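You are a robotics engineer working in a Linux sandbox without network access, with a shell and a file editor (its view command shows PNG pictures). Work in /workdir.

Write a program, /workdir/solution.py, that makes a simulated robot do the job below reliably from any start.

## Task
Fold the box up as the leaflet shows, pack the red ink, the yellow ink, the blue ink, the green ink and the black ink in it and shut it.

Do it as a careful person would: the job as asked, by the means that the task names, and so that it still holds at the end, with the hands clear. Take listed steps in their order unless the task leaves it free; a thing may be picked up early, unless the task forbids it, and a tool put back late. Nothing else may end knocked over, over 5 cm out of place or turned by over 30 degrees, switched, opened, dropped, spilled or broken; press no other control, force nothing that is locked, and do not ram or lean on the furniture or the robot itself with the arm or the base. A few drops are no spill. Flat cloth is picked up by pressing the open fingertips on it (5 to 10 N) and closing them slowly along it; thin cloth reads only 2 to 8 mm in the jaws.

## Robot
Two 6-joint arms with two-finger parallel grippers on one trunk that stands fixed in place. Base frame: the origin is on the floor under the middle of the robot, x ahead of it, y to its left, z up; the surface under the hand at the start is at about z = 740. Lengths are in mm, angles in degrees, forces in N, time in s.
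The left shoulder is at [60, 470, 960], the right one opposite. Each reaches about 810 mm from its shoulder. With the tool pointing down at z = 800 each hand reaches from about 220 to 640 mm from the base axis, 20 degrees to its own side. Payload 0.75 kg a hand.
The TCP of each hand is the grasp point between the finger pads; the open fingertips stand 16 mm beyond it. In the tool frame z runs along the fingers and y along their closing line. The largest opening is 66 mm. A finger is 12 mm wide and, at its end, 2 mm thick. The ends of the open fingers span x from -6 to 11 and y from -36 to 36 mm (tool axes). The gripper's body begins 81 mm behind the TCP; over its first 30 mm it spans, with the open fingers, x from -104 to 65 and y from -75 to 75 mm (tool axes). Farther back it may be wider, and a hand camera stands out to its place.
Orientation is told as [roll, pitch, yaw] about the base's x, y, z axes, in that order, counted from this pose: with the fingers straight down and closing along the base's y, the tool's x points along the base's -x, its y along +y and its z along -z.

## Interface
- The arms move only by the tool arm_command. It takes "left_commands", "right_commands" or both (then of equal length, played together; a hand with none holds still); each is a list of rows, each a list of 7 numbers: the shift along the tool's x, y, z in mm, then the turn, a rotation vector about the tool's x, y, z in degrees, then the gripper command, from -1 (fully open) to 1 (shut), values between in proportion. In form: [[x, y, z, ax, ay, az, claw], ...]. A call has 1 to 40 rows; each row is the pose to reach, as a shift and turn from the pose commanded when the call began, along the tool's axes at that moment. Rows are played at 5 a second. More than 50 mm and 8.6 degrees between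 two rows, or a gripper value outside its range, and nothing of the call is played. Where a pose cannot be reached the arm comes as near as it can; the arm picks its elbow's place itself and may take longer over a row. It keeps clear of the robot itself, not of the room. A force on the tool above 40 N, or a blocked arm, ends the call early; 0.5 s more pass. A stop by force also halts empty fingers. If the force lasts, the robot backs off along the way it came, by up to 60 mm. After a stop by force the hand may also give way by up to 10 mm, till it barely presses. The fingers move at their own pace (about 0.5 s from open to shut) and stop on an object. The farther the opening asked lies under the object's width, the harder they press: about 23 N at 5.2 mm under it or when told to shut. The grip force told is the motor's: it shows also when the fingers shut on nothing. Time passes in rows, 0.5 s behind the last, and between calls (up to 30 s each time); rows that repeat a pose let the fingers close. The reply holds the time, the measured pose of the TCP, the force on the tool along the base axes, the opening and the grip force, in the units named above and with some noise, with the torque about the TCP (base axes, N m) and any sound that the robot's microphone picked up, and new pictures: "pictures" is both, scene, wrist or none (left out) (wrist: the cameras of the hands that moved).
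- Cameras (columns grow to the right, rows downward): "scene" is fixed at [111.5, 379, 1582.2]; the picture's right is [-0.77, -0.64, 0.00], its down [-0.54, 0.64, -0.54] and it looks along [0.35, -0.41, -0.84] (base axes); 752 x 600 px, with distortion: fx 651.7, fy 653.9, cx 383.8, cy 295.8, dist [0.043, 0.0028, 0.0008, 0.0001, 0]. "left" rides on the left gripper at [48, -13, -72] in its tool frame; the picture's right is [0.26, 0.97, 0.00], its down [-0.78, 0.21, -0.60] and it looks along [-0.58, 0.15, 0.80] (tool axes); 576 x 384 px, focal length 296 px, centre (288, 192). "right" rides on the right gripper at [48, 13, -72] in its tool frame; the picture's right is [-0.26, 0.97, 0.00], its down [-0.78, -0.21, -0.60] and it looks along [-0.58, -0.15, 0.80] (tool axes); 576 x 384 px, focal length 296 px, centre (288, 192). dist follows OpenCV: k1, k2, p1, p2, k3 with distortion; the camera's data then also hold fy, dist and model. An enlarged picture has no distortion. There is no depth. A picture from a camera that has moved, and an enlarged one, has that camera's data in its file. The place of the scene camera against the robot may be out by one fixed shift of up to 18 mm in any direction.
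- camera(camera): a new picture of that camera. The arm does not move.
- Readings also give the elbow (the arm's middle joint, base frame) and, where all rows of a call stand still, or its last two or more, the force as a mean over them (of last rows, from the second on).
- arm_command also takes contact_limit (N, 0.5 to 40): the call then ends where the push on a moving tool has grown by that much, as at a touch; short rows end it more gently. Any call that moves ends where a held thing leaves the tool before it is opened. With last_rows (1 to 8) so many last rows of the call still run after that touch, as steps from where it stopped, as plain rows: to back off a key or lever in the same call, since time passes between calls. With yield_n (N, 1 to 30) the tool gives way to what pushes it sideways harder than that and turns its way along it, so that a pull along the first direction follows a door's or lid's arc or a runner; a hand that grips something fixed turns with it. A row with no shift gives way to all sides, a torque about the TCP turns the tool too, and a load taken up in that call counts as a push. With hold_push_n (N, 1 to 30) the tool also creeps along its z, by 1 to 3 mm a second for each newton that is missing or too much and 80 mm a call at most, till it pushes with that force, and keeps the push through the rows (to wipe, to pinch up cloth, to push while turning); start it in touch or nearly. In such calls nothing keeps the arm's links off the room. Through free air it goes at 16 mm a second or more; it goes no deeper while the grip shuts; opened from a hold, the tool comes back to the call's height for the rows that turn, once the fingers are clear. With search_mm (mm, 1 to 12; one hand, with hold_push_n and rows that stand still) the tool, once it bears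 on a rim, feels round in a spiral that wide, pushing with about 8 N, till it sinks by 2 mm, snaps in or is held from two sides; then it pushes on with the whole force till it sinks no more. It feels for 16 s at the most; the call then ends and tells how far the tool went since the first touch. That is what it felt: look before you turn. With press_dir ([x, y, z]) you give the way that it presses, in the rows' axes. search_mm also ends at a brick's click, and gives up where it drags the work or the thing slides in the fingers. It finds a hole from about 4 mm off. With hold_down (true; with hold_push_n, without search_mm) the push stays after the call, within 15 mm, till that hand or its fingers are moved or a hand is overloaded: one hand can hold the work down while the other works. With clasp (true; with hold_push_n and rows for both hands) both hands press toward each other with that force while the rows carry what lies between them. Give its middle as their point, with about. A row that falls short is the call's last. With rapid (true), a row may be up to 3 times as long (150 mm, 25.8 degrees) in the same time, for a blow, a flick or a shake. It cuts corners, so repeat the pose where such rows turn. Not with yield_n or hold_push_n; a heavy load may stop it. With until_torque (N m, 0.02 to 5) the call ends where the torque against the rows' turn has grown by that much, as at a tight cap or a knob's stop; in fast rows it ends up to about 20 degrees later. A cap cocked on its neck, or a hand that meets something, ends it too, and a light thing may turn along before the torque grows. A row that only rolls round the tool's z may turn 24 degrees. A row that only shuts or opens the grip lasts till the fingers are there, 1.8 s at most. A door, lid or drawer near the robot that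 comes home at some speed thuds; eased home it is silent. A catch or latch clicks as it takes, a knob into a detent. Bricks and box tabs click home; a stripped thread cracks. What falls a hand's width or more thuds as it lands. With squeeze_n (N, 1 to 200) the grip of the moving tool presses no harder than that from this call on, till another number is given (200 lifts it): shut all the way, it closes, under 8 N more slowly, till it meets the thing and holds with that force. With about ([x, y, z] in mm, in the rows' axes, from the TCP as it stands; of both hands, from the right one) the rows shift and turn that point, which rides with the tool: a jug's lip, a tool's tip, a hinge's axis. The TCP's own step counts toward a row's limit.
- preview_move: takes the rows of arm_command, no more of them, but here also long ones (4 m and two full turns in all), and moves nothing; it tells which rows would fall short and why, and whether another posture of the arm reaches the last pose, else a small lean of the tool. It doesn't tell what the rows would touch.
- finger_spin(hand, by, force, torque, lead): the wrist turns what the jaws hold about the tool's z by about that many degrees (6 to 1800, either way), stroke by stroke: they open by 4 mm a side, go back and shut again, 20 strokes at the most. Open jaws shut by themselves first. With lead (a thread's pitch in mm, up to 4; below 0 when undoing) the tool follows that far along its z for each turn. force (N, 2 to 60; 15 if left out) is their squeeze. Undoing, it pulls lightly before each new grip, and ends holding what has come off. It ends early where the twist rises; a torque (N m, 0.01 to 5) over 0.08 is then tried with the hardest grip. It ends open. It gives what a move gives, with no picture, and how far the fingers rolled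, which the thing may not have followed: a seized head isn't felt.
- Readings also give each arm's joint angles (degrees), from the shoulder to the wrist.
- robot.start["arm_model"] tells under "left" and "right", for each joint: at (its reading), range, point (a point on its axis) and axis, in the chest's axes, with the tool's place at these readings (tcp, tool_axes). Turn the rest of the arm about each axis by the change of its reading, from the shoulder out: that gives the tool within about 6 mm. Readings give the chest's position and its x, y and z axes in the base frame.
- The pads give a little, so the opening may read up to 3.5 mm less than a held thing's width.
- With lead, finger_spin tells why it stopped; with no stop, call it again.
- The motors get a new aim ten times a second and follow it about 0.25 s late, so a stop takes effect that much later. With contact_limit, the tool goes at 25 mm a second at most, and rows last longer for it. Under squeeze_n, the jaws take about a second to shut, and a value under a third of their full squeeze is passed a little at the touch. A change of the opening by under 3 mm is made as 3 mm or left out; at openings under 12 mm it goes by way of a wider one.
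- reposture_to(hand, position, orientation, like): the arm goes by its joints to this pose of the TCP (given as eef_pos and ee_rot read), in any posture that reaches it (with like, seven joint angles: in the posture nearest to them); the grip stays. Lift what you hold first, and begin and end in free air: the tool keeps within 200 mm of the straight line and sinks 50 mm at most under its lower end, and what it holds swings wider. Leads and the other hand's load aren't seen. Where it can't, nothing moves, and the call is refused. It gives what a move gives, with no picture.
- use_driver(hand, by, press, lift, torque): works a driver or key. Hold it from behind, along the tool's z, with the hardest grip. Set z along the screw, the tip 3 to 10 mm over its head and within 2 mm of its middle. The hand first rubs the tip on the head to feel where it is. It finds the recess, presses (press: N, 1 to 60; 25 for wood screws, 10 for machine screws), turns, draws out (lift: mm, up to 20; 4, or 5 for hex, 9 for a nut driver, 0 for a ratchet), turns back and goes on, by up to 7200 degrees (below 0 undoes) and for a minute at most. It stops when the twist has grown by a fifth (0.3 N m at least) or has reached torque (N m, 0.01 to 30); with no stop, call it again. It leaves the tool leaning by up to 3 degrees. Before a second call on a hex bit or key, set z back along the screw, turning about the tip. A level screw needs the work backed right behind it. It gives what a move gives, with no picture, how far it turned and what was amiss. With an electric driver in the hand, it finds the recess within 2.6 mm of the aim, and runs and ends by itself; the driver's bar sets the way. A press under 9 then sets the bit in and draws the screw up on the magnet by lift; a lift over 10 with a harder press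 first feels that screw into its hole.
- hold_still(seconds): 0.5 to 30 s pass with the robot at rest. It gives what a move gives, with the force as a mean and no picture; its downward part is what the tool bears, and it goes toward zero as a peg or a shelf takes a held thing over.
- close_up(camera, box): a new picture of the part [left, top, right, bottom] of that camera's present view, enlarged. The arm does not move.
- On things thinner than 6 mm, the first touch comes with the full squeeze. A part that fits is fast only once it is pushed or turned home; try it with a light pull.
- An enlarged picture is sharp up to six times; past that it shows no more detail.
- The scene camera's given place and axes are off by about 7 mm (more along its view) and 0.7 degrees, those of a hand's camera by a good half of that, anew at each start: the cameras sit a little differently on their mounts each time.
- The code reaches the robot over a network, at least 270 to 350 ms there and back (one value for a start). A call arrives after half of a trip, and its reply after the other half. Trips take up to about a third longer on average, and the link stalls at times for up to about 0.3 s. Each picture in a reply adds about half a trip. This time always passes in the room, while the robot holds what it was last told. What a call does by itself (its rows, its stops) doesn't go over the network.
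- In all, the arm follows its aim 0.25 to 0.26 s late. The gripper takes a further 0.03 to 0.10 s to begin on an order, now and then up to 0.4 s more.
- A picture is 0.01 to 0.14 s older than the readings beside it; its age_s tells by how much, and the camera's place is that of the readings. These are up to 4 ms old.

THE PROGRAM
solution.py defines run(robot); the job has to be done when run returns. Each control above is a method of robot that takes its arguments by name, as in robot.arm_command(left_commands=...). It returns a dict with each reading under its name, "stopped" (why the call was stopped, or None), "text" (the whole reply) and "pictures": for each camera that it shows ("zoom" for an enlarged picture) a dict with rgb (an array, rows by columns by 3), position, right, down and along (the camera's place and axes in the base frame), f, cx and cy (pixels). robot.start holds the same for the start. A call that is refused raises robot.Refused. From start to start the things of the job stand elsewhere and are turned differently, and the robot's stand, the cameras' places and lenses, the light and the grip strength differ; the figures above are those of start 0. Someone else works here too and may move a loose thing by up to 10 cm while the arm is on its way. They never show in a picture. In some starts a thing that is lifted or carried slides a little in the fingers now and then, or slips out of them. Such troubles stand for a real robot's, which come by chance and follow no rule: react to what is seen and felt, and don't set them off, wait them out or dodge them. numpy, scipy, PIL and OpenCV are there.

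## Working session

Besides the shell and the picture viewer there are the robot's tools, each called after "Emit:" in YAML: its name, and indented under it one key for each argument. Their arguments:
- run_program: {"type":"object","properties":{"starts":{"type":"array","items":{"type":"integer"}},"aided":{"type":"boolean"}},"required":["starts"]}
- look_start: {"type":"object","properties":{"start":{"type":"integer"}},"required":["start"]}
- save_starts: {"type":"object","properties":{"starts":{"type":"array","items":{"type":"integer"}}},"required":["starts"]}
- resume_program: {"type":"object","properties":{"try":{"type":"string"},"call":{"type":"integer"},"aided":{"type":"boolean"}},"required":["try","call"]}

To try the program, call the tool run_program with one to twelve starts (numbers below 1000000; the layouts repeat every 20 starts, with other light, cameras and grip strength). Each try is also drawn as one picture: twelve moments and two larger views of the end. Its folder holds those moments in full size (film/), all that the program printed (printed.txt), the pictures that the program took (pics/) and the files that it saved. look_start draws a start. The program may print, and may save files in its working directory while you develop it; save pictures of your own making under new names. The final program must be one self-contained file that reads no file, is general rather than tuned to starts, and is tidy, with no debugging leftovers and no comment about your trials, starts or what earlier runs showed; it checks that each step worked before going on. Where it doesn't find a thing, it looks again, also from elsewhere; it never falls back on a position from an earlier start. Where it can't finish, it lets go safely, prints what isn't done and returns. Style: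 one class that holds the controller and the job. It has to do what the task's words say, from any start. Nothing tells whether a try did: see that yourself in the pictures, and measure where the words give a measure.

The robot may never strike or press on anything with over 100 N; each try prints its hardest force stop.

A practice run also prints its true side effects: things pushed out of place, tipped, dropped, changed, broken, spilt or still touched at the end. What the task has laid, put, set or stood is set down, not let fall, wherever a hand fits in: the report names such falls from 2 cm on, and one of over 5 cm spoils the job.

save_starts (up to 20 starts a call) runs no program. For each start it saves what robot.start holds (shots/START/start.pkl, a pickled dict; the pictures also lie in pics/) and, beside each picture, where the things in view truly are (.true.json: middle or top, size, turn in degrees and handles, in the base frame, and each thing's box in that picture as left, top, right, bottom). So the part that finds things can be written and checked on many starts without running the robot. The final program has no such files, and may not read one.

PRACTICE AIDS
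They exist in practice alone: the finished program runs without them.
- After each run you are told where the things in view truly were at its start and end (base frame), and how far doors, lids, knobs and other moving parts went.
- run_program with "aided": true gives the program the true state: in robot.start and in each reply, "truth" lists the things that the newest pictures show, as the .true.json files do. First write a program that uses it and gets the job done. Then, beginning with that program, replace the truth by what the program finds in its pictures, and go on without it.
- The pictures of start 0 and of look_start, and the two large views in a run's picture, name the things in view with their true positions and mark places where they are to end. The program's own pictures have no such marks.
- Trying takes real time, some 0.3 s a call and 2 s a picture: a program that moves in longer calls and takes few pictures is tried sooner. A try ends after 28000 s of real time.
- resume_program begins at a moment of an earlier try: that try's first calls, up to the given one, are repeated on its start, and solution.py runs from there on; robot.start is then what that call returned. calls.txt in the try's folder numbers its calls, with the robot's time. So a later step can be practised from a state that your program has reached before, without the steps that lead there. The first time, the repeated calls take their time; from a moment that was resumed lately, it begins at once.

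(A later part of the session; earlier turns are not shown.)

```bash
cd /workdir/dev; cat parts/50_hold.py parts/70_pack.py parts/90_job.py tail.py
```

```text
    # ---------------------------------------------------------------- holding and sliding the box

    def at(self, local, opening=None, force=(0.0, 0.0, 0.0)):
        """A waypoint from a pose and a force in the box's frame."""
        return Waypoint(self.box @ local, opening, self.box[:3, :3] @ force)

    def station(self, name):
        return pose(turn(2, 180), [*STATIONS[name], self.table])

    def obstacles(self, skip=None, panels=True):
        """A search tree over the robot's stand, the leaflet, the pots and the box's standing panels."""
        leaning = shift(*self.leaflet, self.table) @ pose(turn(1, LEAFLET_LEAN))
        parts = [block((100, -500, 800), (182, 400, 835), 14), apply(leaning, block((-4, -520, 0), (-4, 8, 330), 10))]
        for name, panel in panel_poses(self.angles).items() if panels else ():
            cells = np.argwhere(PANEL_MAP[::3, ::3] == list(PANELS).index(name))[:, ::-1] * 3 - MAP_CENTRE
            points = apply(panel, np.c_[cells, np.full(len(cells), CARD / 2)])
            parts.append(apply(self.box, points[points[:, 2] > 6]))
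        ring = np.array([heading(a, 0) * r + z * UP for a in range(0, 360, 12) for r, z in ((POT_RADIUS, 10), (POT_RADIUS, POT_HEIGHT), (12, POT_HEIGHT))])
        parts += [spot + ring for colour, spot in self.inks.items() if colour != skip]
        return cKDTree(np.vstack(parts))

    def meets_leaflet(self, hand_pose, shape):
        x, y, z = (apply(hand_pose, shape) - [*self.leaflet, self.table]).T
        return np.any((y < 2.0) & (x > z * np.tan(np.radians(LEAFLET_LEAN)) - 2.0))

    def hold(self, hand, spot, attitude, force, opening=0.0):
        """Presses the fingertips on a flat part of the box. Set apart, they also keep it from turning."""
        touch = shift(*spot, CARD + 2) @ attitude
        if self.holding[hand] != spot:
            self.travel(hand, self.box @ shift(z=70) @ touch, opening)
            self.check_box()
            self.holding[hand] = spot
            self.move(hand, self.at(shift(z=20) @ touch), step=16)
            self.move(hand, self.at(touch), self.at(touch, force=(0, 0, force[2])), step=8)
        self.lean_on(hand, force)

    def lean_on(self, hand, force):
        self.move(hand, Waypoint(self.target(hand), None, self.box[:3, :3] @ force))

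    def let_go(self, hand):
        """Lifts a hand straight up off the box, if it holds it."""
        if self.holding[hand] == "wall":
            self.move(hand, self.target(hand))
            self.grip(hand, max(26.0, self.reading[hand + "_opening"] + 14), 4)
        if self.holding[hand]:
            self.move(hand, self.target(hand), self.rise(hand, 20), step=10)
            self.move(hand, self.rise(hand, 60), self.rise(hand, 120))
        self.holding[hand] = None

    def stand_by(self):
        self.travel("right", self.within_reach("right", self.box @ shift(40, 140, 150) @ facing(270, 65, 0)), FULL_OPEN, 130)

    def slide(self, hands, goal, force=12.0):
        """Drags the box to a pose with the hands that hold it down."""
        spots = {h: apply(inverse(self.box), self.where(h)[:3, 3]) for h in hands}
        turned = {h: (goal @ inverse(self.box) if self.opening[h] else np.eye(4)) @ self.target(h) for h in hands}
        lag = {h: np.zeros(3) for h in hands}
        for _ in range(3):
            plans = {}
            for hand in hands:
                here = self.target(hand)
                end = np.r_[(apply(goal, spots[hand]) + lag[hand])[:2], here[2, 3]]
                pull = 5.0 * unit(end - here[:3, 3] + 1e-6)
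                plans[hand] = [Waypoint(here, None, -force * UP)]
                plans[hand] += [Waypoint(blend(here, pose(turned[hand][:3, :3], end), s), None, pull - force * UP) for s in np.linspace(0.1, 1, 10)]
                plans[hand].append(Waypoint(plans[hand][-1].pose, None, -force * UP))
            self.play({h: self.plan(h, plans[h], 40.0) for h in hands})
            short = {h: (apply(goal, spots[h]) - self.where(h)[:3, 3]) * [1, 1, 0] for h in hands}
            if max(np.linalg.norm(v) for v in short.values()) < 4.0:
                break
            lag = {h: np.clip(lag[h] + short[h], -12, 12) for h in hands}
        self.place_box(shift(*-np.mean(list(short.values()), 0)) @ goal)

    def dragging_attitude(self, hand, spot, goal):
        """The steepest roomy attitude, in the box's frame, at which a hand can hold a spot all the way to a goal; or None."""
        tree, shape, options = self.obstacles(panels=False), hand_shape(0.0), []
        inward = -np.sign(self.shoulder[hand][1])
        for azimuth, dip in product(range(100, 20, -15), (60, 54, 48, 42, 36)):
            attitude = facing(inward * azimuth, dip)
            poses = [shift(*apply(blend(self.box, goal, s), [*spot, CARD])) @ attitude for s in (0.0, 0.5, 1.0)]
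            if all(self.at_ease(hand, p) and self.at_ease(hand, shift(z=70) @ p) for p in poses):
                room = min(clearance(tree, p, shape, 20.0) for p in poses)
                options.append((room + 0.2 * dip + 0.03 * azimuth, pose(self.box[:3, :3].T) @ attitude))
        return max(options, key=lambda option: option[0])[1] if options else None

    def drag(self, station, choices):
        """Drags the box toward a station as far as it goes at once, by the first choice of spots that the hands reach."""
        for spots, share in product(choices, (1.0, 0.5)):
            goal = blend(self.box, station, share)
            if len(spots) == 1:
                goal[:3, :3] = self.box[:3, :3]
            attitudes = {hand: self.dragging_attitude(hand, spot, goal) for hand, spot in spots.items()}
            if all(attitude is not None for attitude in attitudes.values()):
                break
        else:
            raise OutOfReach("no hand reaches the box")
        for hand, spot in spots.items():
            self.hold(hand, spot, attitudes[hand], (0, 0, -11))
            too_deep = np.clip((self.where(hand) - self.target(hand))[2, 3] - 1.0, 0.0, 4.0)
            self.move(hand, Waypoint(shift(z=too_deep) @ self.target(hand), None, self.force[hand]))
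        self.slide(list(spots), goal, 14.0)
        self.let_go("right")
        self.let_go("left")
        self.find_box()

    def lies_at(self, name, slack=14.0):
        way = inverse(self.box) @ self.station(name)
        return np.linalg.norm(way[:2, 3]) < slack and abs(yaw_of(way)) < slack / 3.0

    def bring(self, name):
        """Drags the box with both hands to a station, with its front to the left."""
        for _ in range(4):
            if self.lies_at(name):
                return
            self.stand_by()
            self.let_go("left")
            self.drag(self.station(name), ({"left": (0, -140), "right": (0, 130)}, {"right": (0, 20)}, {"left": (0, -50)}))
        if not self.lies_at(name, 25.0):
            raise GiveUp("the box does not slide to its place")

    # ---------------------------------------------------------------- moving the inks

    def pot_grips(self, hand, spot, tree, opening):
        """For each lean of the hand, the roomiest pose that holds a pot standing on `spot`, and its room."""
        shape, grips = hand_shape(opening), {}
        for lean in (0, 10, 20, 30, 35, 40, 45, 50):
            for swivel in range(-90, 91, 10):
                grip = shift(*spot + 7 * UP) @ facing(self.outward(hand, spot) + swivel, 90 - lean)
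                if self.at_ease(hand, grip) and self.at_ease(hand, shift(z=65) @ grip) and not self.meets_leaflet(grip, shape):
                    room = clearance(tree, grip, shape, 10.0) - 0.02 * abs(swivel) - 0.06 * lean
                    if room > grips.get(lean, (-9,))[0]:
                        grips[lean] = room, grip
        return grips

    def plan_carry(self, colour, goal):
        """The room, the hand and the two poses that are best for taking a pot to a goal; None if no hand reaches both."""
        tree, options = self.obstacles(colour), []
        for hand in HANDS:
            take, put = self.pot_grips(hand, self.inks[colour], tree, 56.0), self.pot_grips(hand, goal, tree, 50.0)
            options += [(min(take[lean][0], put[lean][0]) - 3.0 * (hand == "right"), hand, take[lean][1], put[lean][1]) for lean in take if lean in put]
        return max(options, key=lambda option: option[0], default=None)

    def has_pot(self, hand):
        return 30.0 < self.reading[hand + "_opening"] < 47.0

    def set_down(self, hand, put):
        self.move(hand, shift(z=18) @ put, step=14)
        self.move(hand, put, step=7)
        self.grip(hand, 50, 3)
        self.move(hand, shift(z=30) @ put, self.rise(hand, 75), step=14)

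    def look_at_pot(self, hand, colour, grip):
        """Looks at a pot from above its grip, and from elsewhere if it is not seen there. Tells how far it was from its known place."""
        known, above = self.inks[colour], self.raised(hand, grip @ shift(z=-75), 75)
        self.travel(hand, above, FULL_OPEN, 95)
        self.wait(0.5)
        if colour not in self.note_inks([self.hand_view(hand)]):
            self.survey_inks([colour])
            self.park(OTHER[hand])
            self.travel(hand, above, FULL_OPEN)
        return np.linalg.norm(self.inks[colour] - known)

    def draw_out(self, colour):
        """Slides a pot that no hand can take toward the open table, with shut fingertips pressed on its top."""
        spot, tree, shape, options = self.inks[colour], self.obstacles(colour), hand_shape(0.0), []
        way = max((60.0 * heading(a, 0) for a in (150, 135, 165, 120, 180, 105, 90)),
                  key=lambda way: min(tree.query(np.linspace(spot + way / 2, spot + way, 4))[0].min(), 2.0 * POT_RADIUS))
        for hand, swivel, dip in product(HANDS, range(-40, 41, 10), (60, 52, 45, 38)):
            touch = shift(*spot + (POT_HEIGHT + 2) * UP) @ facing(self.outward(hand, spot) + swivel, dip)
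            if all(self.at_ease(hand, shift(*s) @ touch) for s in (0 * UP, 50 * UP, way)) and not self.meets_leaflet(touch, shape):
                options.append((clearance(tree, touch, shape, 20.0) + 0.1 * dip, hand, touch))
        if not options:
            raise OutOfReach(f"no hand reaches the {colour} ink")
        _, hand, touch = max(options, key=lambda option: option[0])
        self.park(OTHER[hand])
        if self.look_at_pot(hand, colour, touch) < 10.0:
            touch[:2, 3] = self.inks[colour][:2]
            self.grip(hand, 0)
            self.move(hand, shift(z=20) @ touch, step=12)
            self.move(hand, touch, Waypoint(touch, None, -7 * UP), Waypoint(shift(*way) @ touch, None, -7 * UP), shift(*way) @ touch, step=5)
            self.trace(hand, "drawn")
            self.inks[colour] = spot + way
            self.look_at_pot(hand, colour, shift(*way) @ touch)

    def carrying_path(self, start, goal):
        """The fingertips' places from over one spot to over another: low over the table, and high from well before the box on."""
        places = np.linspace(start, goal, 25)
        x, y, _ = apply(inverse(self.box), places).T
        distance = np.hypot(np.maximum(np.abs(x) - 93, 0), np.maximum(-73 - y, 0))
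        high = ramp(distance, POT_RADIUS + 70, POT_RADIUS + 30) * bool(self.angles)
        places[:, 2] = self.table + 7 + LOW_CARRY + (HIGH_CARRY - LOW_CARRY) * high
        return places

    def carry(self, colour, goal):
        """Takes a pot to a goal."""
        for _ in range(3):
            plan = self.plan_carry(colour, goal)
            if plan is None:
                self.draw_out(colour)
                continue
            _, hand, take, put = plan
            self.log("carry", colour, hand, round(plan[0], 1), take[:3, 3], put[:3, 3], take[:3, 2])
            self.park(OTHER[hand])
            if self.look_at_pot(hand, colour, take) < 10.0:
                break
        else:
            raise GiveUp(f"the {colour} ink is not where it was seen")
        take[:2, 3] = self.inks[colour][:2]
        path = self.carrying_path(take[:3, 3], put[:3, 3])
        over_take, over_put = pose(take[:3, :3], path[0]), pose(put[:3, :3], path[-1])
        opening = FULL_OPEN if clearance(self.obstacles(colour), take, hand_shape(FULL_OPEN), 9.0) > 6.0 else 55.0
        self.move(hand, Waypoint(shift(z=12) @ over_take, opening), shift(z=30) @ take, take, step=12)
        self.grip(hand, 0, 5)
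        self.trace(hand, "took")
        try:
            if not self.has_pot(hand):
                raise GiveUp(f"the {colour} ink was missed")
            self.move(hand, over_take, step=12)
            self.glide(hand, path[1:-1], over_put)
            self.check_arrival(hand)
            if not self.has_pot(hand):
                raise GiveUp(f"the {colour} ink has slipped")
            self.set_down(hand, put)
        except GiveUp:
            if self.has_pot(hand):
                self.move(hand, self.rise(hand, 7 + HIGH_CARRY), self.raised(hand, take, 7 + HIGH_CARRY), step=14)
                self.set_down(hand, take)
            raise
        self.inks[colour] = goal
        self.look_at_pot(hand, colour, put)

    def room_map(self):
        """For each place on the table map, how far a pot there would stand from where the box and the fingers must go."""
        def distance(shapes):
            zone = np.ones(TABLE_MAP.shape[:2], np.uint8)
            for box, outline in shapes:
                cells = (apply(box, np.c_[outline, 0 * outline[:, 0]]) - TABLE_MAP[0, 0])[:, 1::-1] / MAP_STEP
                cv2.fillPoly(zone, [np.round(cells).astype(np.int32)], 0)
            return MAP_STEP * cv2.distanceTransform(zone, cv2.DIST_L2, 5) - POT_RADIUS

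        outlines = {"near side": np.maximum(OUTLINE, [-112, -999]), "roll": PANELS["floor"][3], "lid": PANELS["floor"][3]}
        stations = [(self.station(name), outlines.get(name, OUTLINE)) for name in STATIONS]
        return np.minimum(distance(stations) - 24.0, distance([(blend(self.box, stations[0][0], s), OUTLINE) for s in np.linspace(0, 1, 9)]) - 3.0)

    def in_the_way(self, colour):
        """Whether a pot stands where the box is to be folded."""
        row, column = np.clip((self.inks[colour] - TABLE_MAP[0, 0])[:2] / MAP_STEP, 0, np.array(self.bare.shape) - 1).astype(int)
        return self.room_map()[row, column] < 0

    def put_aside(self, colour):
        """Moves a pot to a bare place on the table, out of the way."""
        free = (cv2.distanceTransform(self.bare, cv2.DIST_L2, 5) * MAP_STEP > POT_RADIUS + 9) & (self.room_map() > 6)
        places = TABLE_MAP[free & (TABLE_MAP[..., 0] > 240) & (TABLE_MAP[..., 0] < 590) & (TABLE_MAP[..., 1] > 0)] + self.table * UP
        spacing = cKDTree([spot for other, spot in self.inks.items() if other != colour]).query(places)[0]
        cost = np.linalg.norm(places - self.inks[colour], axis=1) + 0.3 * np.abs(places[:, 1] - 110) + 8.0 * np.maximum(72 - spacing, 0)
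        cost[spacing < 50] = np.inf
        while np.isfinite(cost).any():
            place = places[cost.argmin()]
            if self.plan_carry(colour, place):
                return self.carry(colour, place)
            cost[np.linalg.norm(places - place, axis=1) < 40] = np.inf
        self.draw_out(colour)

    def seat(self, colour):
        """The place in the box nearest to a pot's own at which it clears the pots that are in."""
        own = np.array([*SEATS[INKS.index(colour)], CARD])
        places = block((-56, -34, CARD), (56, 40, CARD), 2.0)
        cost = np.linalg.norm(places - own, axis=1)
        for other in self.packed:
            cost += 4.0 * np.maximum(2 * POT_RADIUS + 6 - np.linalg.norm(apply(self.box, places) - self.inks[other], axis=1), 0)
        return apply(self.box, places[cost.argmin()])

    def pack(self, colour):
        """Puts a pot on its seat in the box."""
        if self.holding["left"] or not self.lies_at("lid", 25.0):
            self.park("right")
            self.hold_tray()
            self.let_go("left")
            self.travel("left", self.box @ shift(0, -70, 130) @ facing(90, 65), FULL_OPEN)
            self.find_box()
        self.carry(colour, self.seat(colour))
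        self.find_box()
        miss = np.linalg.norm(self.inks[colour] - self.seat(colour))
        self.log("packed", colour, miss)
        if self.in_box(self.inks[colour]) and miss < (12.0 if len(self.packed) < 4 else 20.0):
            self.packed.add(colour)

    # ---------------------------------------------------------------- the job

    def open_steps(self):
        """The steps that are still to do, in the leaflet's order: what each is, and the method and arguments that do it."""
        angle = lambda name: self.angles.get(name, 0.0)
        if not self.set_creases:
            if angle("front wall") < 10:
                yield from ((f"put the {colour} ink aside", self.put_aside, colour) for colour in INKS if self.in_the_way(colour))
                for side in (-1, 1):
                    wall = SIDES[side] + " side"
                    if angle(wall) < 60:
                        yield f"stand the {wall} up", self.fold_side, side
                    elif angle(wall) < 79.5 and not any("ear" in name for name in self.angles) and self.tries[f"fold the {wall} further"] < 2:
                        yield f"fold the {wall} further", self.fold_side, side
                for side in (1, -1):
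                    wall = SIDES[side] + " side"
                    yield from ((f"fold the {SIDES[side]} {ENDS[end]} ear in", self.fold_ear, side, end)
                                for end in (side, -side) if angle(f"{SIDES[side]} {ENDS[end]} ear") < 70)
                    if angle(wall) < 78 and self.tries[f"straighten the {wall}"] < 2:
                        yield f"straighten the {wall}", self.nudge_side, side
            if angle("front wall") < 33:
                yield "raise the front wall", self.raise_front
            if self.tries["crease the front wall's top"] < (3 if angle("wall top") + angle("inner wall") < 24 else 1):
                yield "crease the front wall's top", self.crease_wall_top
            yield "roll the front wall in till it clicks", self.roll_front
        if angle("lid") < 25:
            wings = [side for side in (1, -1) if angle(SIDES[side] + " wing") < 72]
            if angle("back wall") < (36 if wings else 20):
                yield "raise the back wall", self.raise_lid
            yield from ((f"fold the {SIDES[side]} wing in", self.fold_wing, side) for side in wings)
            if angle("flap") < 55:
                yield "fold the flap", self.fold_flap
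        yield from ((f"pack the {colour} ink", self.pack, colour) for colour in INKS if colour not in self.packed)
        if self.lid_slope() < 174:
            yield "shut the lid", self.shut

    def free_hands(self):
        """Opens both hands a little and lifts them off whatever they touch."""
        for hand in HANDS:
            for opening in (26.0, 45.0, FULL_OPEN):
                try:
                    self.move(hand, self.target(hand))
                    self.grip(hand, max(opening, self.opening[hand], self.reading[hand + "_opening"] + 8), 4)
                    self.move(hand, self.rise(hand, 150), step=12)
                    self.anchor(hand)
                    break
                except (GiveUp, self.robot.Refused):
                    continue
            self.holding[hand] = None

    def take_stock(self):
        """Finds the box, its creases and the pots again after a step went wrong."""
        self.free_hands()
        for hand in HANDS:
            self.park(hand)
        loose = [name for name in CREASES if name in self.angles and name not in self.set_creases]
        for hand, y in (("left", -170), ("right", 200)):
            self.travel(hand, self.within_reach(hand, self.box @ shift(0, y, 245) @ facing(90 * np.sign(-y), 80)), FULL_OPEN)
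        self.find_box(*loose)
        self.note_inks([self.hand_view("left"), self.scene_view()])

    def work(self):
        for hand in HANDS:
            self.anchor(hand)
            self.park(hand)
        self.calibrate()
        self.find_leaflet(self.scene_view())
        self.survey_inks()
        self.carry_on()

    def carry_on(self):
        troubled = False
        while True:
            what, method, *arguments = ("find the box again", self.take_stock) if troubled else next(self.open_steps(), (None, None))
            if what is None:
                return
            self.tries[what] += 1
            if self.tries[what] > (25 if troubled else 6):
                raise GiveUp(f"could not {what}")
            self.begin(what)
            try:
                method(*arguments)
                troubled = False
            except (GiveUp, self.robot.Refused) as trouble:
                print(f"Trying to {what}: {trouble}")
                troubled = True

    def run(self):
        try:
            self.work()
        except (GiveUp, self.robot.Refused) as reason:
            left = [step[0] for step in self.open_steps()] if len(self.inks) == len(INKS) else ["the whole job"]
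            print(f"Stopped: {reason}. Not done: {'; '.join(left)}.")
        self.free_hands()
        for hand in HANDS:
            with suppress(GiveUp, self.robot.Refused):
                self.park(hand)


def run(robot):
    InkBoxPacker(robot).run()
```

```bash
cd /workdir/dev; cat parts/65_lid.py parts/75_shut.py parts/45_inks.py
```

```text
    # ---------------------------------------------------------------- folding the lid

    def carry_box(self, goal, tilt=0.0):
        """The waypoint at which the left hand, pinching the front wall, has the box at this pose, tipped forward by `tilt`."""
        return Waypoint(goal @ hinge([0, -73, 0], 0, tilt) @ self.wall_grip, None, (0.0, 0.0, -5.0))

    def hold_tray(self):
        """Pinches the front wall with the left hand and draws the box to the station for the lid."""
        if self.holding["left"] != "wall":
            if self.angles.get("back wall", 0.0) < 15:
                self.stand_by()
            if not self.at_ease("left", self.straddle(-57, 10, 24).pose) and not self.lies_at("lid", 35.0) and len(self.packed) < len(INKS):
                self.drag(self.station("lid"), [{"right": (0, 20)}])
            self.travel("left", self.raised("left", self.straddle(-57, 10, 24).pose, 75), 24)
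            self.check_box()
            self.move("left", self.straddle(-57, 58, 24), self.straddle(-57, 10, 24), step=10)
            self.holding["left"] = "wall"
            self.move("left", *[self.straddle(-67.5, 10, 0)] * 3, step=5)
            if not 4.0 < self.reading["left_opening"] < 15.0:
                raise GiveUp("the left hand has missed the front wall")
            self.find_box()
        self.wall_grip = inverse(self.box) @ self.target("left")
        if not self.lies_at("lid", 8.0):
            self.move("left", self.carry_box(self.station("lid")), step=8)
            self.place_box(self.station("lid"))
            self.find_box()
            self.wall_grip = inverse(self.box) @ self.target("left")
        self.move("left", self.carry_box(self.box))

    def raise_lid(self):
        """Tips the tray so that the lid leaves the table, and sweeps the lid up from below."""
        def hook(angle, radius=200.0):
            c, s = np.cos(np.radians(angle)), np.sin(np.radians(angle))
            return self.at(shift(0, 71.5 + radius * c, radius * s) @ facing(270, np.interp(angle, [15, 100], [38, 72]), 0), 0.0)

        self.hold_tray()
        start = self.angles.get("back wall", 0.0)
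        self.travel("right", self.box @ shift(0, 325, 40) @ facing(270, 38, 0), 0.0, 120 + 2 * start)
        if start < 15:
            self.move("left", self.carry_box(self.box, 19), step=6)
        self.move("right", self.at(shift(0, 310, 14) @ facing(270, 38, 0)), hook(4, 190), hook(12, 195), step=12)
        self.trace("right", "under")
        self.play({"left": self.plan("left", [self.carry_box(self.box)], 6), "right": self.plan("right", [hook(a) for a in (16, 20, 25)], 8)})
        radius = 200.0 if self.angles.get("flap", 0.0) < 20 else 165.0
        self.move("right", *[hook(a, radius) for a in np.linspace(32, 100, 11)])
        self.trace("right", "100")
        self.wait(SETTING_TIME)
        self.move("right", *[hook(a, radius) for a in np.linspace(92, 45, 7)], hook(42, 260))
        self.angles.setdefault("lid", -1.0)
        self.find_box("back wall")

    def on_panel(self, name, angles, point, along, opening):
        """A waypoint with the fingers on either face of a panel, for the creases' angles."""
        panel = panel_poses({**self.angles, **angles})[name]
        return self.at(panel @ aim([*point, CARD / 2], [*along, 0], UP), opening)

    def pinch_panel(self, name, point):
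        """Takes a panel of the raised lid between the right hand's fingers, coming from beyond the flap."""
        self.hold_tray()
        self.swing("right", point(self.angles.get(name, 0.0), 44, -80 if "wing" in name else -45).pose, 44)
        self.check_box()
        start = self.angles.get(name, 0.0)
        self.move("right", point(start, 44, -20), point(start, 44), step=14)
        self.grip("right", 0, 4)
        self.trace("right", "gripped")
        return start

    def fold_wing(self, side):
        """Pinches a wing of the raised lid and turns it about its crease."""
        name, top = SIDES[side] + " wing", 156.0

        def point(angle, opening, depth=19.0):
            lean = np.radians(30.0 * angle / top)
            way = np.array([-side * np.sin(lean), -np.cos(lean)])
            wall = self.angles["back wall"] + (side < 0) * np.interp(angle, [85, top], [0, 18])
            return self.on_panel(name, {name: angle, "back wall": wall}, [side * 110, 220] + (depth - 19.0) * way, way, opening)

        start = self.pinch_panel(name, point)
        self.move("right", *[point(a, 0) for a in np.linspace(10, top, 15) if a > start])
        self.trace("right", "top")
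        self.wait(SETTING_TIME + 5)
        self.move("right", *[point(a, 0) for a in np.linspace(top - 10, 90, 5)])
        self.move("right", point(90, 20), point(90, 20), point(90, 20, -80), step=16)
        self.angles[name] = 85.0
        self.find_box("back wall", name)

    def fold_flap(self):
        """Pinches the flap and turns it about its crease while the lid sinks back."""
        top = 125.0

        def point(angle, opening, depth=20.0, wall=None):
            if wall is None:
                wall = np.interp(angle, [self.angles.get("flap", 0.0), top], [self.angles["back wall"], 18.0])
            return self.on_panel("flap", {"flap": angle, "back wall": wall}, [0, 294 - depth], [0, -1], opening)

        start = self.pinch_panel("flap", point)
        self.move("right", *[point(a, 0) for a in np.linspace(10, top, 13) if a > start])
        self.trace("right", "top")
        self.wait(SETTING_TIME + 5)
        self.move("right", *[point(a, 0, wall=w) for a, w in np.linspace((top - 10, 22), (72, 45), 5)])
        self.move("right", point(72, 24, wall=45), point(72, 24, wall=45), point(72, 24, -40, 45), step=16)
        self.angles["flap"] = 70.0
        self.find_box("back wall", "flap")

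    # ---------------------------------------------------------------- shutting

    def behind_lid(self, wall, lid, gap=0.0, push=0.0, stance=None):
        """A waypoint with the right hand's upper fingertip behind the lid; a stance gives its distance from the crease, its dip and opening."""
        radius, dip, opening = stance or [np.interp(wall + lid, [42, 96, 154], row) for row in ((116, 75, 48), (22, 35, 47), (36, 60, 64))]
        panel = panel_poses({"back wall": wall, "lid": lid})["lid"]
        tip = apply(panel, [0, 119.5 + radius, -gap - 1.0])
        return self.at(shift(*tip) @ facing(270, dip, 90) @ shift(y=-opening / 2), opening, push * panel[:3, 2])

    def in_front(self, y, z, push=0.0):
        """A waypoint with the left hand's fingertips side by side, pointing at the box's front."""
        return self.at(shift(0, y, z) @ facing(90, 36, 0), 50.0, (0, push, 0))

    def lid_slope(self):
        """How far the lid has turned from lying flat on the table; 180 is shut."""
        return self.angles.get("back wall", 0.0) + self.angles.get("lid", 0.0)

    def set_ajar(self):
        """Pushes the back wall upright and the lid most of the way over with the right hand, while the left backs the box."""
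        wall, lid = self.angles["back wall"], min(self.angles["lid"], 56.0)
        stance = (25, 35, 36) if lid > 25 else None
        start = self.behind_lid(wall, lid, 25 if stance else 16, stance=stance or (170, 22, 36))
        self.travel("left", self.in_front(-115, 60).pose, 50.0)
        self.park("right")
        self.travel("right", start.pose, start.opening)
        self.check_box()
        if self.lid_slope() < 150:
            self.move("left", self.in_front(-88, 38), self.in_front(-76.5, 38), step=10)
        self.move("right", self.behind_lid(wall, lid, 10, 0, stance), self.behind_lid(min(wall + 6, 88), lid, 0, 0, stance), step=12)
        upright = max(lid, 8.0)
        self.move("right", *[self.behind_lid(*w, 0, 0, stance) for w in np.linspace((min(wall + 12, 88), lid), (88, upright), 8)], step=16)
        self.trace("right", "up")
        self.move("right", *[self.behind_lid(88, a, 0, 3) for a in np.linspace(upright, 65, 6)[1:]], step=8)
        self.trace("right", "ajar")
        self.angles.update({"back wall": 87.0, "lid": max(self.lid_slope() - 87.0, 63.0)})

    def tuck_flap(self):
        """Bends the flap of the ajar lid in with the left hand and follows it down behind the front wall."""
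        def on_flap(lid, flap, gap=0.0, push=0.0):
            _, y, z = apply(panel_poses({"back wall": 87.0, "lid": lid, "flap": flap})["flap"], [0, 284.0, -gap - 2.0])
            return self.in_front(y, max(z, 57.0), push)

        lid, flap = self.lid_slope() - 87.0, np.clip(self.angles["flap"], 50, 80)
        self.move("left", self.in_front(-105, 55), self.in_front(-110, 90), on_flap(lid, flap, 16), on_flap(lid, flap, 2), step=14)
        self.trace("left", "at flap")
        self.move("left", on_flap(lid + 1, 90, 0, 4), on_flap(lid + 3, 112, 0, 5), step=4)
        self.trace("left", "bent")
        for y, z, lower in ((-53, 68, 70), (-57, 55, 79)):
            z = min(z, self.target("left")[2, 3] - self.table)
            self.play({"left": self.plan("left", [self.in_front(y, z, 4)], 4), "right": self.plan("right", [self.behind_lid(88, lower, 0, 3)], 4)})
            self.trace("left", f"tuck {lower}")
        height = self.where("left")[2, 3] - self.table
        self.move("left", self.in_front(-105, 88), step=10)
        self.trace("left", "off")
        if height > 65.0:
            raise GiveUp("the flap does not go in")

    def shut(self):
        """Sets the lid ajar, tucks its flap in and presses it down."""
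        if not self.lies_at("lid", 35.0) and self.lid_slope() < 125:
            self.hold_tray()
        tucked = self.lid_slope() > 160
        self.set_ajar()
        if not tucked:
            self.find_box()
            self.tuck_flap()
        self.move("right", self.behind_lid(88, 90, 0, 9), step=4)
        self.trace("right", "down")
        self.wait(5)
        self.move("right", *[self.behind_lid(88, 90, gap, 0, (48, 47, FULL_OPEN)) for gap in (0, 0, 15)], self.rise("right", 140))
        self.move("left", self.in_front(-130, 130))
        self.wait(3)
        self.angles.update({"back wall": 88.0, "lid": 92.0, "flap": 88.0})
        self.find_box("lid")
        if self.lid_slope() < 160:
            self.wait(5)
            self.angles.update({"back wall": 52.0, "lid": 52.0, "flap": 60.0})
            self.find_box("back wall", "lid")

    # ---------------------------------------------------------------- finding the inks

    def from_above(self, view, image, height):
        """An image of a view laid out on the table map, for things at this height over the table."""
        pixels, depth = self.project(view, TABLE_MAP + (self.table + height) * UP)
        return self.lookup(image, np.where(self.in_picture(view, pixels, depth)[..., None], pixels, -9.0))

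    @staticmethod
    def ink_colours(view):
        """For each ink, how much each pixel has its colour."""
        red, green, blue = np.moveaxis(view["level"], -1, 0)
        return {"red": ramp(red - green, 0.3, 0.55),
                "yellow": ramp(np.minimum(red, green) - blue, 0.33, 0.65) * ramp(green - red, -0.3, -0.22) * ramp(green, 4.5, 4.8),
                "blue": ramp(blue - np.maximum(red, green), 0.15, 0.3),
                "green": ramp(np.minimum(green - red - 0.15, green - blue), 0.12, 0.25),
                "black": ramp(green, 4.75, 4.25) * ramp(red - green, -0.1, -0.04) * ramp(np.ptp(view["level"], axis=2), 0.5, 0.38)}

    def spot_inks(self, view):
        """The pots that a view shows, as a pale label on a coloured disc: how far each is from the camera, and its place."""
        pale = view["level"].min(2)
        above, found = self.from_above(view, pale, POT_HEIGHT), {}
        x, y = MAP_STEP * np.mgrid[-14:15, -14:15]
        radius, angles, contrasts = np.hypot(x, y), np.radians(np.arange(0, 180, 15)), []
        mean = lambda image, kernel: cv2.filter2D(image, -1, kernel / kernel.sum())
        for angle in angles:
            across = x * np.cos(angle) + y * np.sin(angle)
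            flanks = [mean(above, (side * across > 7) & (radius < 17)) for side in (-1, 1)]
            contrasts.append(mean(above, (np.abs(across) < 4) & (radius < 15)) - np.maximum(*flanks))
        around = mean(self.from_above(view, view["clues"][..., 0] + view["clues"][..., 3], POT_HEIGHT), (radius > 22) & (radius < 28))
        for colour, mask in self.ink_colours(view).items():
            disc = self.from_above(view, mask, POT_HEIGHT)
            score = mean(disc, radius < 18) - 0.5 * mean(disc, (radius > 22) & (radius < 28))
            score *= np.sqrt(np.clip(np.max(contrasts, 0), 0, 1)) * (0.2 + around)
            for _ in range(4):
                row, column = np.unravel_index(score.argmax(), score.shape)
                if score[row, column] < 0.06:
                    break
                spot = self.fit_pot(view, pale, mask, TABLE_MAP[row, column], angles[np.argmax([c[row, column] for c in contrasts])])
                if spot is not None:
                    found[colour] = np.linalg.norm(spot - view["pose"][:3, 3]), spot
                    break
                score[max(row - 8, 0):row + 9, max(column - 8, 0):column + 9] = 0
        return found

    def fit_pot(self, view, pale, mask, spot, angle):
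        """The middle of a pot's foot from the label and the disc on its top, or None if no pot is there."""
        spot = np.r_[spot[:2], self.table + CARD * self.in_box(spot)]
        top = np.stack([*np.mgrid[-25:26, -25:26], np.full((51, 51), POT_HEIGHT)], -1)
        radius, blur = np.hypot(top[..., 0], top[..., 1]), 0.4 + np.linalg.norm(spot - view["pose"][:3, 3]) / view["f"]
        label = ramp(np.abs(top[..., 0]) - 5.0, blur, -blur) * ramp(np.abs(top[..., 1]) - 15.2, blur, -blur)
        disc, image = ramp(radius - 19.5, blur, -blur) * (1 - label), np.dstack([np.exp(pale), mask])

        def likeness(x):
            seen = self.lookup(image, self.project(view, spot + [x[0], x[1], 0] + top @ turn(2, x[2]).T)[0])
            return correlation(seen[radius < 18, 0], label[radius < 18]), correlation(seen[radius < 25, 1], disc[radius < 25])

        start = np.array([0.0, 0.0, np.degrees(angle)])
        fit = minimize(lambda x: -sum(likeness(x)), start, method="Nelder-Mead",
                       options=dict(initial_simplex=np.vstack([start, start + np.diag([2, 2, 6])]), xatol=0.2, fatol=0.003))
        return spot + [*fit.x[:2], 0] if likeness(fit.x)[0] > 0.8 and -fit.fun > 1.56 else None

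    def find_leaflet(self, view):
        """Notes how far away the foot of the leaflet stands, and how far it reaches to the left."""
        red, green, blue = np.moveaxis(self.from_above(view, view["level"], 0.0), -1, 0)
        _, _, hidden, table = np.moveaxis(self.from_above(view, view["clues"], 0.0) > 0.5, -1, 0)
        paper = (green > np.median(green[table]) + 0.2) & (red - green > -0.06) & (blue - green > -0.16)
        foot = cv2.morphologyEx((table[:-8] & paper[6:-2] & paper[8:]).astype(np.uint8), cv2.MORPH_OPEN, np.ones((1, 9)))
        row = np.argmax(foot.sum(1) * (TABLE_MAP[:-8, 0, 0] > 480))
        if foot[row].sum() * MAP_STEP > 80:
            middle = int(np.median(np.nonzero(foot[row])[0]))
            beside = np.convolve((paper | hidden)[row + 5:row + 15, middle:].any(0), np.ones(7), "same") == 0
            self.leaflet = TABLE_MAP[row + 3, middle + np.r_[beside[:-1], True].argmax() - 3, :2]

    def in_box(self, spot):
        x, y, _ = apply(inverse(self.box), spot)
        return abs(x) < 80 and abs(y) < 58

    def note_inks(self, views):
        """Takes each pot's place from the nearest view that shows it, notes where the table is bare, and tells which pots were seen."""
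        sightings = {}
        for view in views:
            self.bare |= cv2.morphologyEx((self.from_above(view, view["clues"], 0.0)[..., 3] > 0.5).astype(np.uint8), cv2.MORPH_CLOSE, np.ones((9, 9)))
            for colour, sighting in self.spot_inks(view).items():
                sightings.setdefault(colour, []).append(sighting)
        self.inks.update({colour: min(seen, key=lambda sighting: sighting[0])[1] for colour, seen in sightings.items()})
        return set(sightings)

    def survey_inks(self, wanted=INKS):
        """Looks for the pots with the scene camera and from above, from one place after another till all are seen."""
        seen = self.note_inks([self.scene_view()])
        for hand, x, y, azimuth in INK_LOOKOUTS:
            self.park(OTHER[hand])
            self.travel(hand, pose(None, [x, y, self.table + 230.0]) @ facing(azimuth, 70), FULL_OPEN)
            self.wait(0.5)
            seen |= self.note_inks([self.hand_view(hand), self.scene_view()])
            if seen >= set(wanted):
                return
        raise GiveUp(f"the {' and the '.join(sorted(set(wanted) - seen))} ink cannot be found")
```

```bash
cd /workdir/dev; /workdir/pr 56_74 | cut -c1-220 | head -60; echo ......; /workdir/pr 56_74 | cut -c1-220 | tail -70; cat harness.py | head -80
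```

```text
   45 calibration 0.3526409751085832 0.9754768392370572 [np.float64(0.99), np.float64(0.99), np.float64(0.99), np.float64(0.98), np.float64(1.0), np.float64(0.91), np.float64(1.0), np.float64(0.99), n
fix [-2.5 -0.8 -0.1] yaw -0.3
   47 inks red[438 168]e3 yellow[309 155]e3 blue[444  60]e2 black[330  58]e2
   51 inks red[438 168]e3 yellow[309 155]e3 blue[444  60]e2 green[590 134]e0 black[330  58]e2
== 51 t110 stand the far side up
   58 see q0.88 (417 -255 160)  e(-0 -1 -0)  | 
   70 see q0.82 (368 -188 162)  e(0 0 0)  | 
   78 see q0.77 (368 -187 162)  e(1 -0 0)  | 
   87 see q0.77 (369 -188 162)  e(-0 0 -0)  | 
   102 see q0.73 (374 -181 173)  e(0 -0 -0)  | 
   110 see q0.76 (375 -181 173)  e(-0 -1 -0)  | 
   119 see q0.78 (375 -181 173)  e(-0 -1 -0)  | 
   134 see q0.74 (374 -182 174)  e(-0 0 -0)  | 
   141 see q0.76 (374 -182 174)  e(-1 -0 -0)  | 
   150 see q0.78 (375 -182 174)  e(-0 -1 -0)  | 
   165 see q0.74 (371 -181 175)  e(0 -0 0)  | 
   173 see q0.77 (372 -181 175)  e(0 -1 0)  | 
   181 see q0.79 (372 -183 175)  e(0 1 0)  | 
   182 down [56 -1  2] F [-3 -4  8]  d(-0 -1 -0) 
   183 in [48  0  2] F [20  7  2]  d(-0 -1 -0) 
   184 pried [44 -1 21] F [22  7 -5] fs=23 d(1 0 -0) 
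   186 popped [57  2  2] F [-15  -9   6] fs=8 d(1 0 -1) 
   187 under [46  4  4] F [15  8 -4]  d(1 0 -1) 
   188 top [-22   3  25] F [11  6  6] ffe=-3 fs=136 fbe=-2 d(1 0 -1) 
   194 see q0.83 (372 -183 174) fs:82 e(-0 0 0)  | fs=82
== 194 t345 stand the near side up
   200 see q0.86 (411 -179 175)  e(0 -1 0)  | 
   209 see q0.91 (413 -178 175)  e(1 -0 0)  | 
   218 see q0.93 (413 -178 175)  e(0 -0 0)  | 
   232 see q0.93 (424 -175 179)  e(-0 -1 0)  | 
   239 see q0.89 (424 -175 179)  e(-0 -1 0)  | 
   247 see q0.94 (425 -176 179)  e(-0 -1 0)  | 
   248 down [58  1  2] F [ 7  7 16]  d(0 1 -0) 
   249 in [48  1  2] F [15  6  2]  d(0 1 -0) 
   250 pried [45  0 21] F [14  4 -8] ns=24 d(-1 -0 1) 
   252 popped [56 -3  3] F [-1 -1  3] ns=8 d(-1 -0 1) 
   253 under [47  0  3] F [12  7  3]  d(-1 -0 1) 
   254 top [-18   0  20] F [15  9 16] nfe=-6 ns=139 nbe=-6 d(-3 -0 2) 
   260 see q0.90 (428 -175 181) ns:84 e(0 -0 -0)  | ns=86
== 260 t470 fold the near back ear in
   269 see q0.86 (428 -176 181)  e(-0 -0 -0)  | 
   277 see q0.84 (428 -175 181)  e(-0 -1 -0)  | 
   279 ear [76 22 20] F [4 5 4] ns=68 nbe=141 d(0 1 0) op34/0
   285 see q0.89 (427 -175 181) nbe:82 ns:70 e(0 -0 -0)  | ns=70 nbe=84
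== 285 t519 fold the near front ear in
   291 see q0.93 (429 -176 181)  e(-1 -0 -0)  | 
   293 ear [ 75 -23  21] F [ -8 -10  -4] nfe=140 d(1 0 0) op34/0
   299 see q0.97 (428 -176 181) nfe:83 ns:71 e(-1 -0 -0)  | nfe=83
== 299 t553 straighten the near side
   303 nudged [58  1 43] F [10  8  3] ns=92 d(1 0 0) 
   308 see q0.97 (428 -176 181) ns:86 e(-1 -0 -0)  | ns=86
== 308 t570 fold the far front ear in
   318 see q0.94 (428 -176 181)  e(-0 -0 -0)  | 
   327 see q0.96 (428 -176 181)  e(-1 -0 -0)  | 
   341 see q0.92 (361 -203 181)  e(0 -0 0)  | 
   349 see q0.94 (362 -203 181)  e(-0 -0 0)  | 
   357 see q0.95 (362 -204 181)  e(-1 0 0)  | 
   359 ear [-79 -22  23] F [-3 -4 -1] ffe=142 fs=66 d(1 -0 -0) op34/0
   365 see q0.94 (362 -204 181) ffe:84 fs:70 e(-1 0 0)  | ffe=85 fs=70
== 365 t671 fold the far back ear in
......
   584 VISION q0.94 (364 -76 180) bw:44 e(1 -2 0) bw+44 | nbe=85 lid=0
== 584 t1085 fold the near wing in
   589 VISION q0.92 (365 -76 180)  e(0 -2 0) bw+44 | 
   591 gripped [108 177 105] F [2 1 3]  d(-0 2 -0) op2/22
   592 top [ 71 172 110] F [12  6  0] lid=-9 nW=144 flap=-14 d(-1 2 1) op4/22
   598 VISION q0.93 (366 -78 181) bw:37 nW:88 e(1 -0 -0) bw+37 lid+12 | lid=-5 nW=86 flap=-1
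== 598 t1127 fold the far wing in
   603 VISION q0.93 (367 -77 181)  e(-0 -1 -0) bw+36 lid+14 | 
   605 gripped [-110  181   99] F [1 2 5] lid=2 d(0 1 0) op2/22
   606 top [-68 140 133] F [-10  -5  -4] lid=-3 flap=-30 fW=147 d(0 1 0) op3/22
   612 VISION q0.81 (367 -77 181) bw:40 fW:88 e(0 -0 -0) bw+40 | flap=-9 fW=88
== 612 t1170 fold the flap
   617 VISION q0.94 (366 -77 181)  e(0 -1 0) bw+44 | 
   619 gripped [ -1 226 133] F [-2  3  4] flap=-1 d(-0 1 -0) op2/22
   620 top [ -1 230  62] F [7 9 4] lid=0 flap=124 d(1 1 -0) op2/22
   626 VISION q0.98 (366 -77 181) bw:28 flap:72 e(0 -0 0) bw+28 | flap=72
== 626 t1208 pack the red ink
   636 see q0.87 (364 -77 181)  e(1 -0 -0)  | bw=28
   636 carry red left 8.2 [437.9 167.9 746.9] [ 322.6 -106.3  749.9] [ 0.3 -0.2 -0.9]
   640 inks red[439 165]e1 green[593 134]e3
   642 took [ -76 -242    4] F [ 3 -3  3]  d(-1 0 0) op41/22
   653 inks red[ 321 -106]e0
   656 see q0.90 (365 -78 181)  e(1 0 -0)  | 
   656 packed red 1.6420817614877612
== 656 t1260 pack the yellow ink
   656 carry yellow left 7.6 [309.1 154.4 746.9] [ 407.4 -105.7  749.9] [ 0.1 -0.5 -0.9]
   661 inks yellow[310 152]e1 black[331  56]e1
   663 took [  52 -230    6] F [ 2 -4  5]  d(-1 -0 0) op41/22
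   674 inks yellow[ 408 -106]e1
   677 see q0.96 (365 -78 181)  e(0 -0 -0)  | 
   677 packed yellow 0.5763940708062135
== 677 t1297 pack the blue ink
   677 carry blue left 8.5 [444.3  60.4 746.9] [322.5 -52.  749.9] [ 0. -0. -1.]
   682 inks blue[444  58]e1
   684 took [ -80 -133    6] F [ 7 -9  4]  d(-0 0 0) op41/22
   695 inks red[ 322 -106]e0 blue[322 -51]e1
   698 see q0.94 (365 -78 181)  e(0 -0 -0)  | 
   698 packed blue 0.900923828233077
== 698 t1331 pack the green ink
Trying to pack the green ink: no hand reaches the green ink
== 698 t1331 find the box again
   714 see q0.90 (365 -78 181) bw:27 lid:1 flap:71 nbe:82 nW:86 fbe:81 fW:88 e(0 0 -0)  | 
   716 inks red[ 321 -105]e1 yellow[ 406 -104]e2 blue[321 -51]e1 green[592 137]e3 black[330  58]e2
== 716 t1359 pack the green ink
Trying to pack the green ink: no hand reaches the green ink
== 716 t1359 find the box again
   732 see q0.91 (365 -78 181) bw:27 lid:1 flap:72 nbe:82 nW:86 fbe:81 fW:88 e(0 -0 -0)  | 
   734 inks red[ 321 -104]e2 yellow[ 406 -104]e2 blue[322 -50]e2 green[592 137]e3 black[330  58]e2
== 734 t1393 pack the green ink
Trying to pack the green ink: no hand reaches the green ink
== 734 t1393 find the box again
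   750 see q0.91 (365 -78 181) bw:27 lid:1 flap:72 nbe:82 nW:86 fbe:81 fW:88 e(0 -0 -0)  | 
   752 inks red[ 321 -104]e2 yellow[ 406 -104]e2 blue[321 -50]e2 green[593 137]e4 black[330  58]e2
== 752 t1427 pack the green ink
Trying to pack the green ink: no hand reaches the green ink
== 752 t1427 find the box again
   768 see q0.91 (365 -78 181) bw:27 lid:1 flap:72 nbe:83 nW:86 fbe:81 fW:88 e(0 0 -0)  | 
   770 inks red[ 321 -105]e1 yellow[ 406 -104]e2 blue[321 -51]e1 green[592 137]e3 black[330  57]e1
== 770 t1461 pack the green ink
Trying to pack the green ink: no hand reaches the green ink
== 770 t1461 find the box again
   786 see q0.91 (365 -78 181) bw:27 lid:1 flap:72 nbe:83 nW:86 fbe:81 fW:88 e(1 0 -0)  | 
   788 inks red[ 321 -105]e1 yellow[ 406 -104]e2 blue[321 -51]e1 green[592 137]e3 black[330  57]e1
== 788 t1494 pack the green ink
Trying to pack the green ink: no hand reaches the green ink
== 788 t1494 find the box again
   804 see q0.91 (365 -78 181) bw:27 lid:1 flap:72 nbe:83 nW:86 fbe:82 fW:88 e(1 0 -0)  | 
   806 inks red[ 321 -105]e1 yellow[ 406 -104]e2 blue[322 -50]e1 green[592 137]e3 black[330  58]e2
Stopped: could not pack the green ink. Not done: pack the green ink; pack the black ink; shut the lid.
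END t1552 816


import pickle, traceback, time, os
np.set_printoptions(precision=1, suppress=True, linewidth=250)
NAMES = {'box front wall': 'front wall', 'box wall top': 'wall top', 'box inner wall': 'inner wall', 'box back wall': 'back wall', 'box lid': 'lid', 'box lid flap': 'flap'}
for a, b in (('right', 'near'), ('left', 'far')):
    NAMES.update({f'box {a} side': f'{b} side', f'box {a} front ear': f'{b} front ear', f'box {a} back ear': f'{b} back ear', f'box {a} lid wing': f'{b} wing'})
SHORT = {n: ''.join(w[0] for w in n.split()) for n in CREASES}; SHORT.update({'lid': 'lid', 'flap': 'flap', 'near wing': 'nW', 'far wing': 'fW'})
class Spy:
    def __init__(s, robot, n0=0):
        s._r = robot; s.start = robot.start; s.Refused = robot.Refused; s.n = n0; s.log = []; s.fits = []; s.truth = {}; s.tag = ''; s.job = None; s.shown = {}; s.npic = 0
        s.note('start', {}, robot.start)
    def note(s, name, kw, r):
        for t in r.get('truth', []) or []: s.truth[t['name']] = dict(t, n=s.n)
        if name != 'start':
            for c, p in (r.get('pictures') or {}).items(): p['index'] = s.npic; p['n'] = s.n; s.npic += 1
        e = {k: v for k, v in r.items() if k != 'text'}; e['pictures'] = {c: {k: v for k, v in p.items() if k != 'rgb'} for c, p in (r.get('pictures') or {}).items()}
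        extra = [l[:110] for l in r['text'].split('\n') if l and not l.startswith(('time_s', 'left_', 'right_', 'chest', 'left joints', 'right joints')) and 'times; it has' not in l and not l.startswith('stops so far')]
        if extra and name not in ('start', 'camera', 'close_up'): print('   !', s.n, extra)
        e.update(tag=s.tag, call=name, n=s.n, extra=extra)
        j = s.job
        if j is not None: e.update(state=pickle.dumps({k: v for k, v in j.__dict__.items() if k not in ('robot', 'bare', 'reading', 'scene') and not callable(v)}))
        s.log.append(e)
    def __getattr__(s, name):
        f = getattr(s._r, name)
        def call(**kw):
            r = f(**kw); s.n += 1; s.note(name, kw, r); return r
        return call
class Dev(InkBoxPacker):
    dry = False; fix = np.eye(4)
    def ck(s, name=None):
        if s.dry: return
        d = {k: v for k, v in s.__dict__.items() if k != 'robot' and not callable(v)}; d['reading'] = {k: v for k, v in s.reading.items() if k != 'pictures'}
        d['bare'] = np.packbits(s.bare)
        pickle.dump((s.robot.n, d, s.robot.truth), open(f'ck_{name or s.robot.n}.pkl', 'wb'))
    def begin(s, what):
        s.robot.tag = what; s.ck(); print('==', s.robot.n, 't%.0f' % s.reading['time_s'], what)
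        s.robot.troubles = getattr(s.robot.job, '_tr', 0) + (what == 'find the box again'); s._tr = s.robot.troubles
        if STOP and what.startswith(STOP) or s._tr > MAXTR or s.reading['time_s'] > MAXT: raise KeyboardInterrupt
    def vary(s, *options):
        v = options[int(abs(s.shoulder['left'][0] * 1000) + sum(p[0] for p in s.inks.values()) / 3) % len(options)]; print('   vary', v); return v
    def log(s, *a):
        print('  ', s.robot.n, *a)
    def true_box(s):
        b = s.robot.truth['box']; return s.fix @ pose(turn(2, b['yaw']), [*b['centre'][:2], 740])
    def true_angles(s): return {NAMES[k]: t['now'] for k, t in s.robot.truth.items() if k in NAMES}
    def ang(s):
        out = []
        for n, a in s.true_angles().items():
            if abs(a - s.robot.shown.get(n, 0)) >= 2.5: out.append(f"{SHORT[n]}={a:.0f}"); s.robot.shown[n] = a
        return ' '.join(out)
    def trace(s, hand, note, frame=np.eye(4), attitude=np.eye(4)):
        if s.dry: return
        aided = 'box' in s.robot.truth
        B = s.true_box() if aided else s.box; W = inverse(frame) @ inverse(B) @ s.where(hand) @ inverse(attitude); d = inverse(s.box) @ B
        print('  ', s.robot.n, note, W[:3, 3].round().astype(int), 'F', ((B @ frame)[:3, :3].T @ s.reading[hand + '_force']).round().astype(int), s.ang(), 'd(%.0f %.0f %.0f)' % (d[0, 3], d[1, 3], yaw_of(d)),
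              'op%.0f/%.0f' % (s.reading[hand + '_opening'], s.reading[hand + '_finger_force']) if s.opening[hand] < 65 else '')
    def fit_box(s, views, box, angles, creases):
        out = InkBoxPacker.fit_box(s, views, box, angles, creases)
        if not getattr(s, 'noted', False):
            s.robot.fits.append(dict(n=s.robot.n, tag=s.robot.tag, views=[{k: v for k, v in w.items() if k not in ('rgb', 'level', 'clues')} for w in views], box=box, angles=dict(angles), creases=creases,
                set_creases=set(s.set_creases), out=out, truth=(s.true_box(), s.true_angles()) if 'box' in s.robot.truth else None))
        s.noted = True
        return out
    def log_box(s, box, angles, share, names):
        s.noted = False; text = ' '.join(f"{SHORT[n]}:{angles.get(n, 0):.0f}" for n in names); bad = False
        if 'box' in s.robot.truth:
            d = inverse(s.true_box()) @ box; A = s.true_angles(); bad = np.linalg.norm(d[:2, 3]) > 5 or abs(yaw_of(d)) > 2.5
            wrong = {n: angles.get(n, 0) - a for n, a in A.items() if abs(angles.get(n, 0) - a) > (5 if n in names or n == 'back wall' else 10)}
            bad |= any(abs(e) > 12 for e in wrong.values())
            text += ' e(%.0f %.0f %.0f) ' % (d[0, 3], d[1, 3], yaw_of(d)) + ' '.join(f"{SHORT[n]}{e:+.0f}" for n, e in wrong.items()) + ' | ' + s.ang() + (' tilt %d' % s.robot.truth['box']['tilt'] if s.robot.truth['box']['tilt'] else '')
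        print('  ', s.robot.n, 'VISION' if bad else 'see', 'q%.2f' % share, '(%.0f %.0f %.0f)' % (box[0, 3], box[1, 3], yaw_of(box) % 360), text)
    def calibrate(s):
        InkBoxPacker.calibrate(s); s.noted = False
        if 'box' in s.robot.truth: s.fix = shift(*(s.box[:3, 3] - s.true_box()[:3, 3])); print('fix', s.fix[:3, 3], 'yaw %.1f' % yaw_of(inverse(s.true_box()) @ s.box))
    def note_inks(s, views):
        seen = InkBoxPacker.note_inks(s, views); T = s.robot.truth
        print('  ', s.robot.n, 'inks', ' '.join(c + str(s.inks[c][:2].round().astype(int)) + ('e%.0f' % np.linalg.norm((s.inks[c] - apply(s.fix, T[c + ' ink']['centre']))[:2]) if c + ' ink' in T else '') for c in INKS if c in seen))
        return seen
def revive(robot, blob):
```

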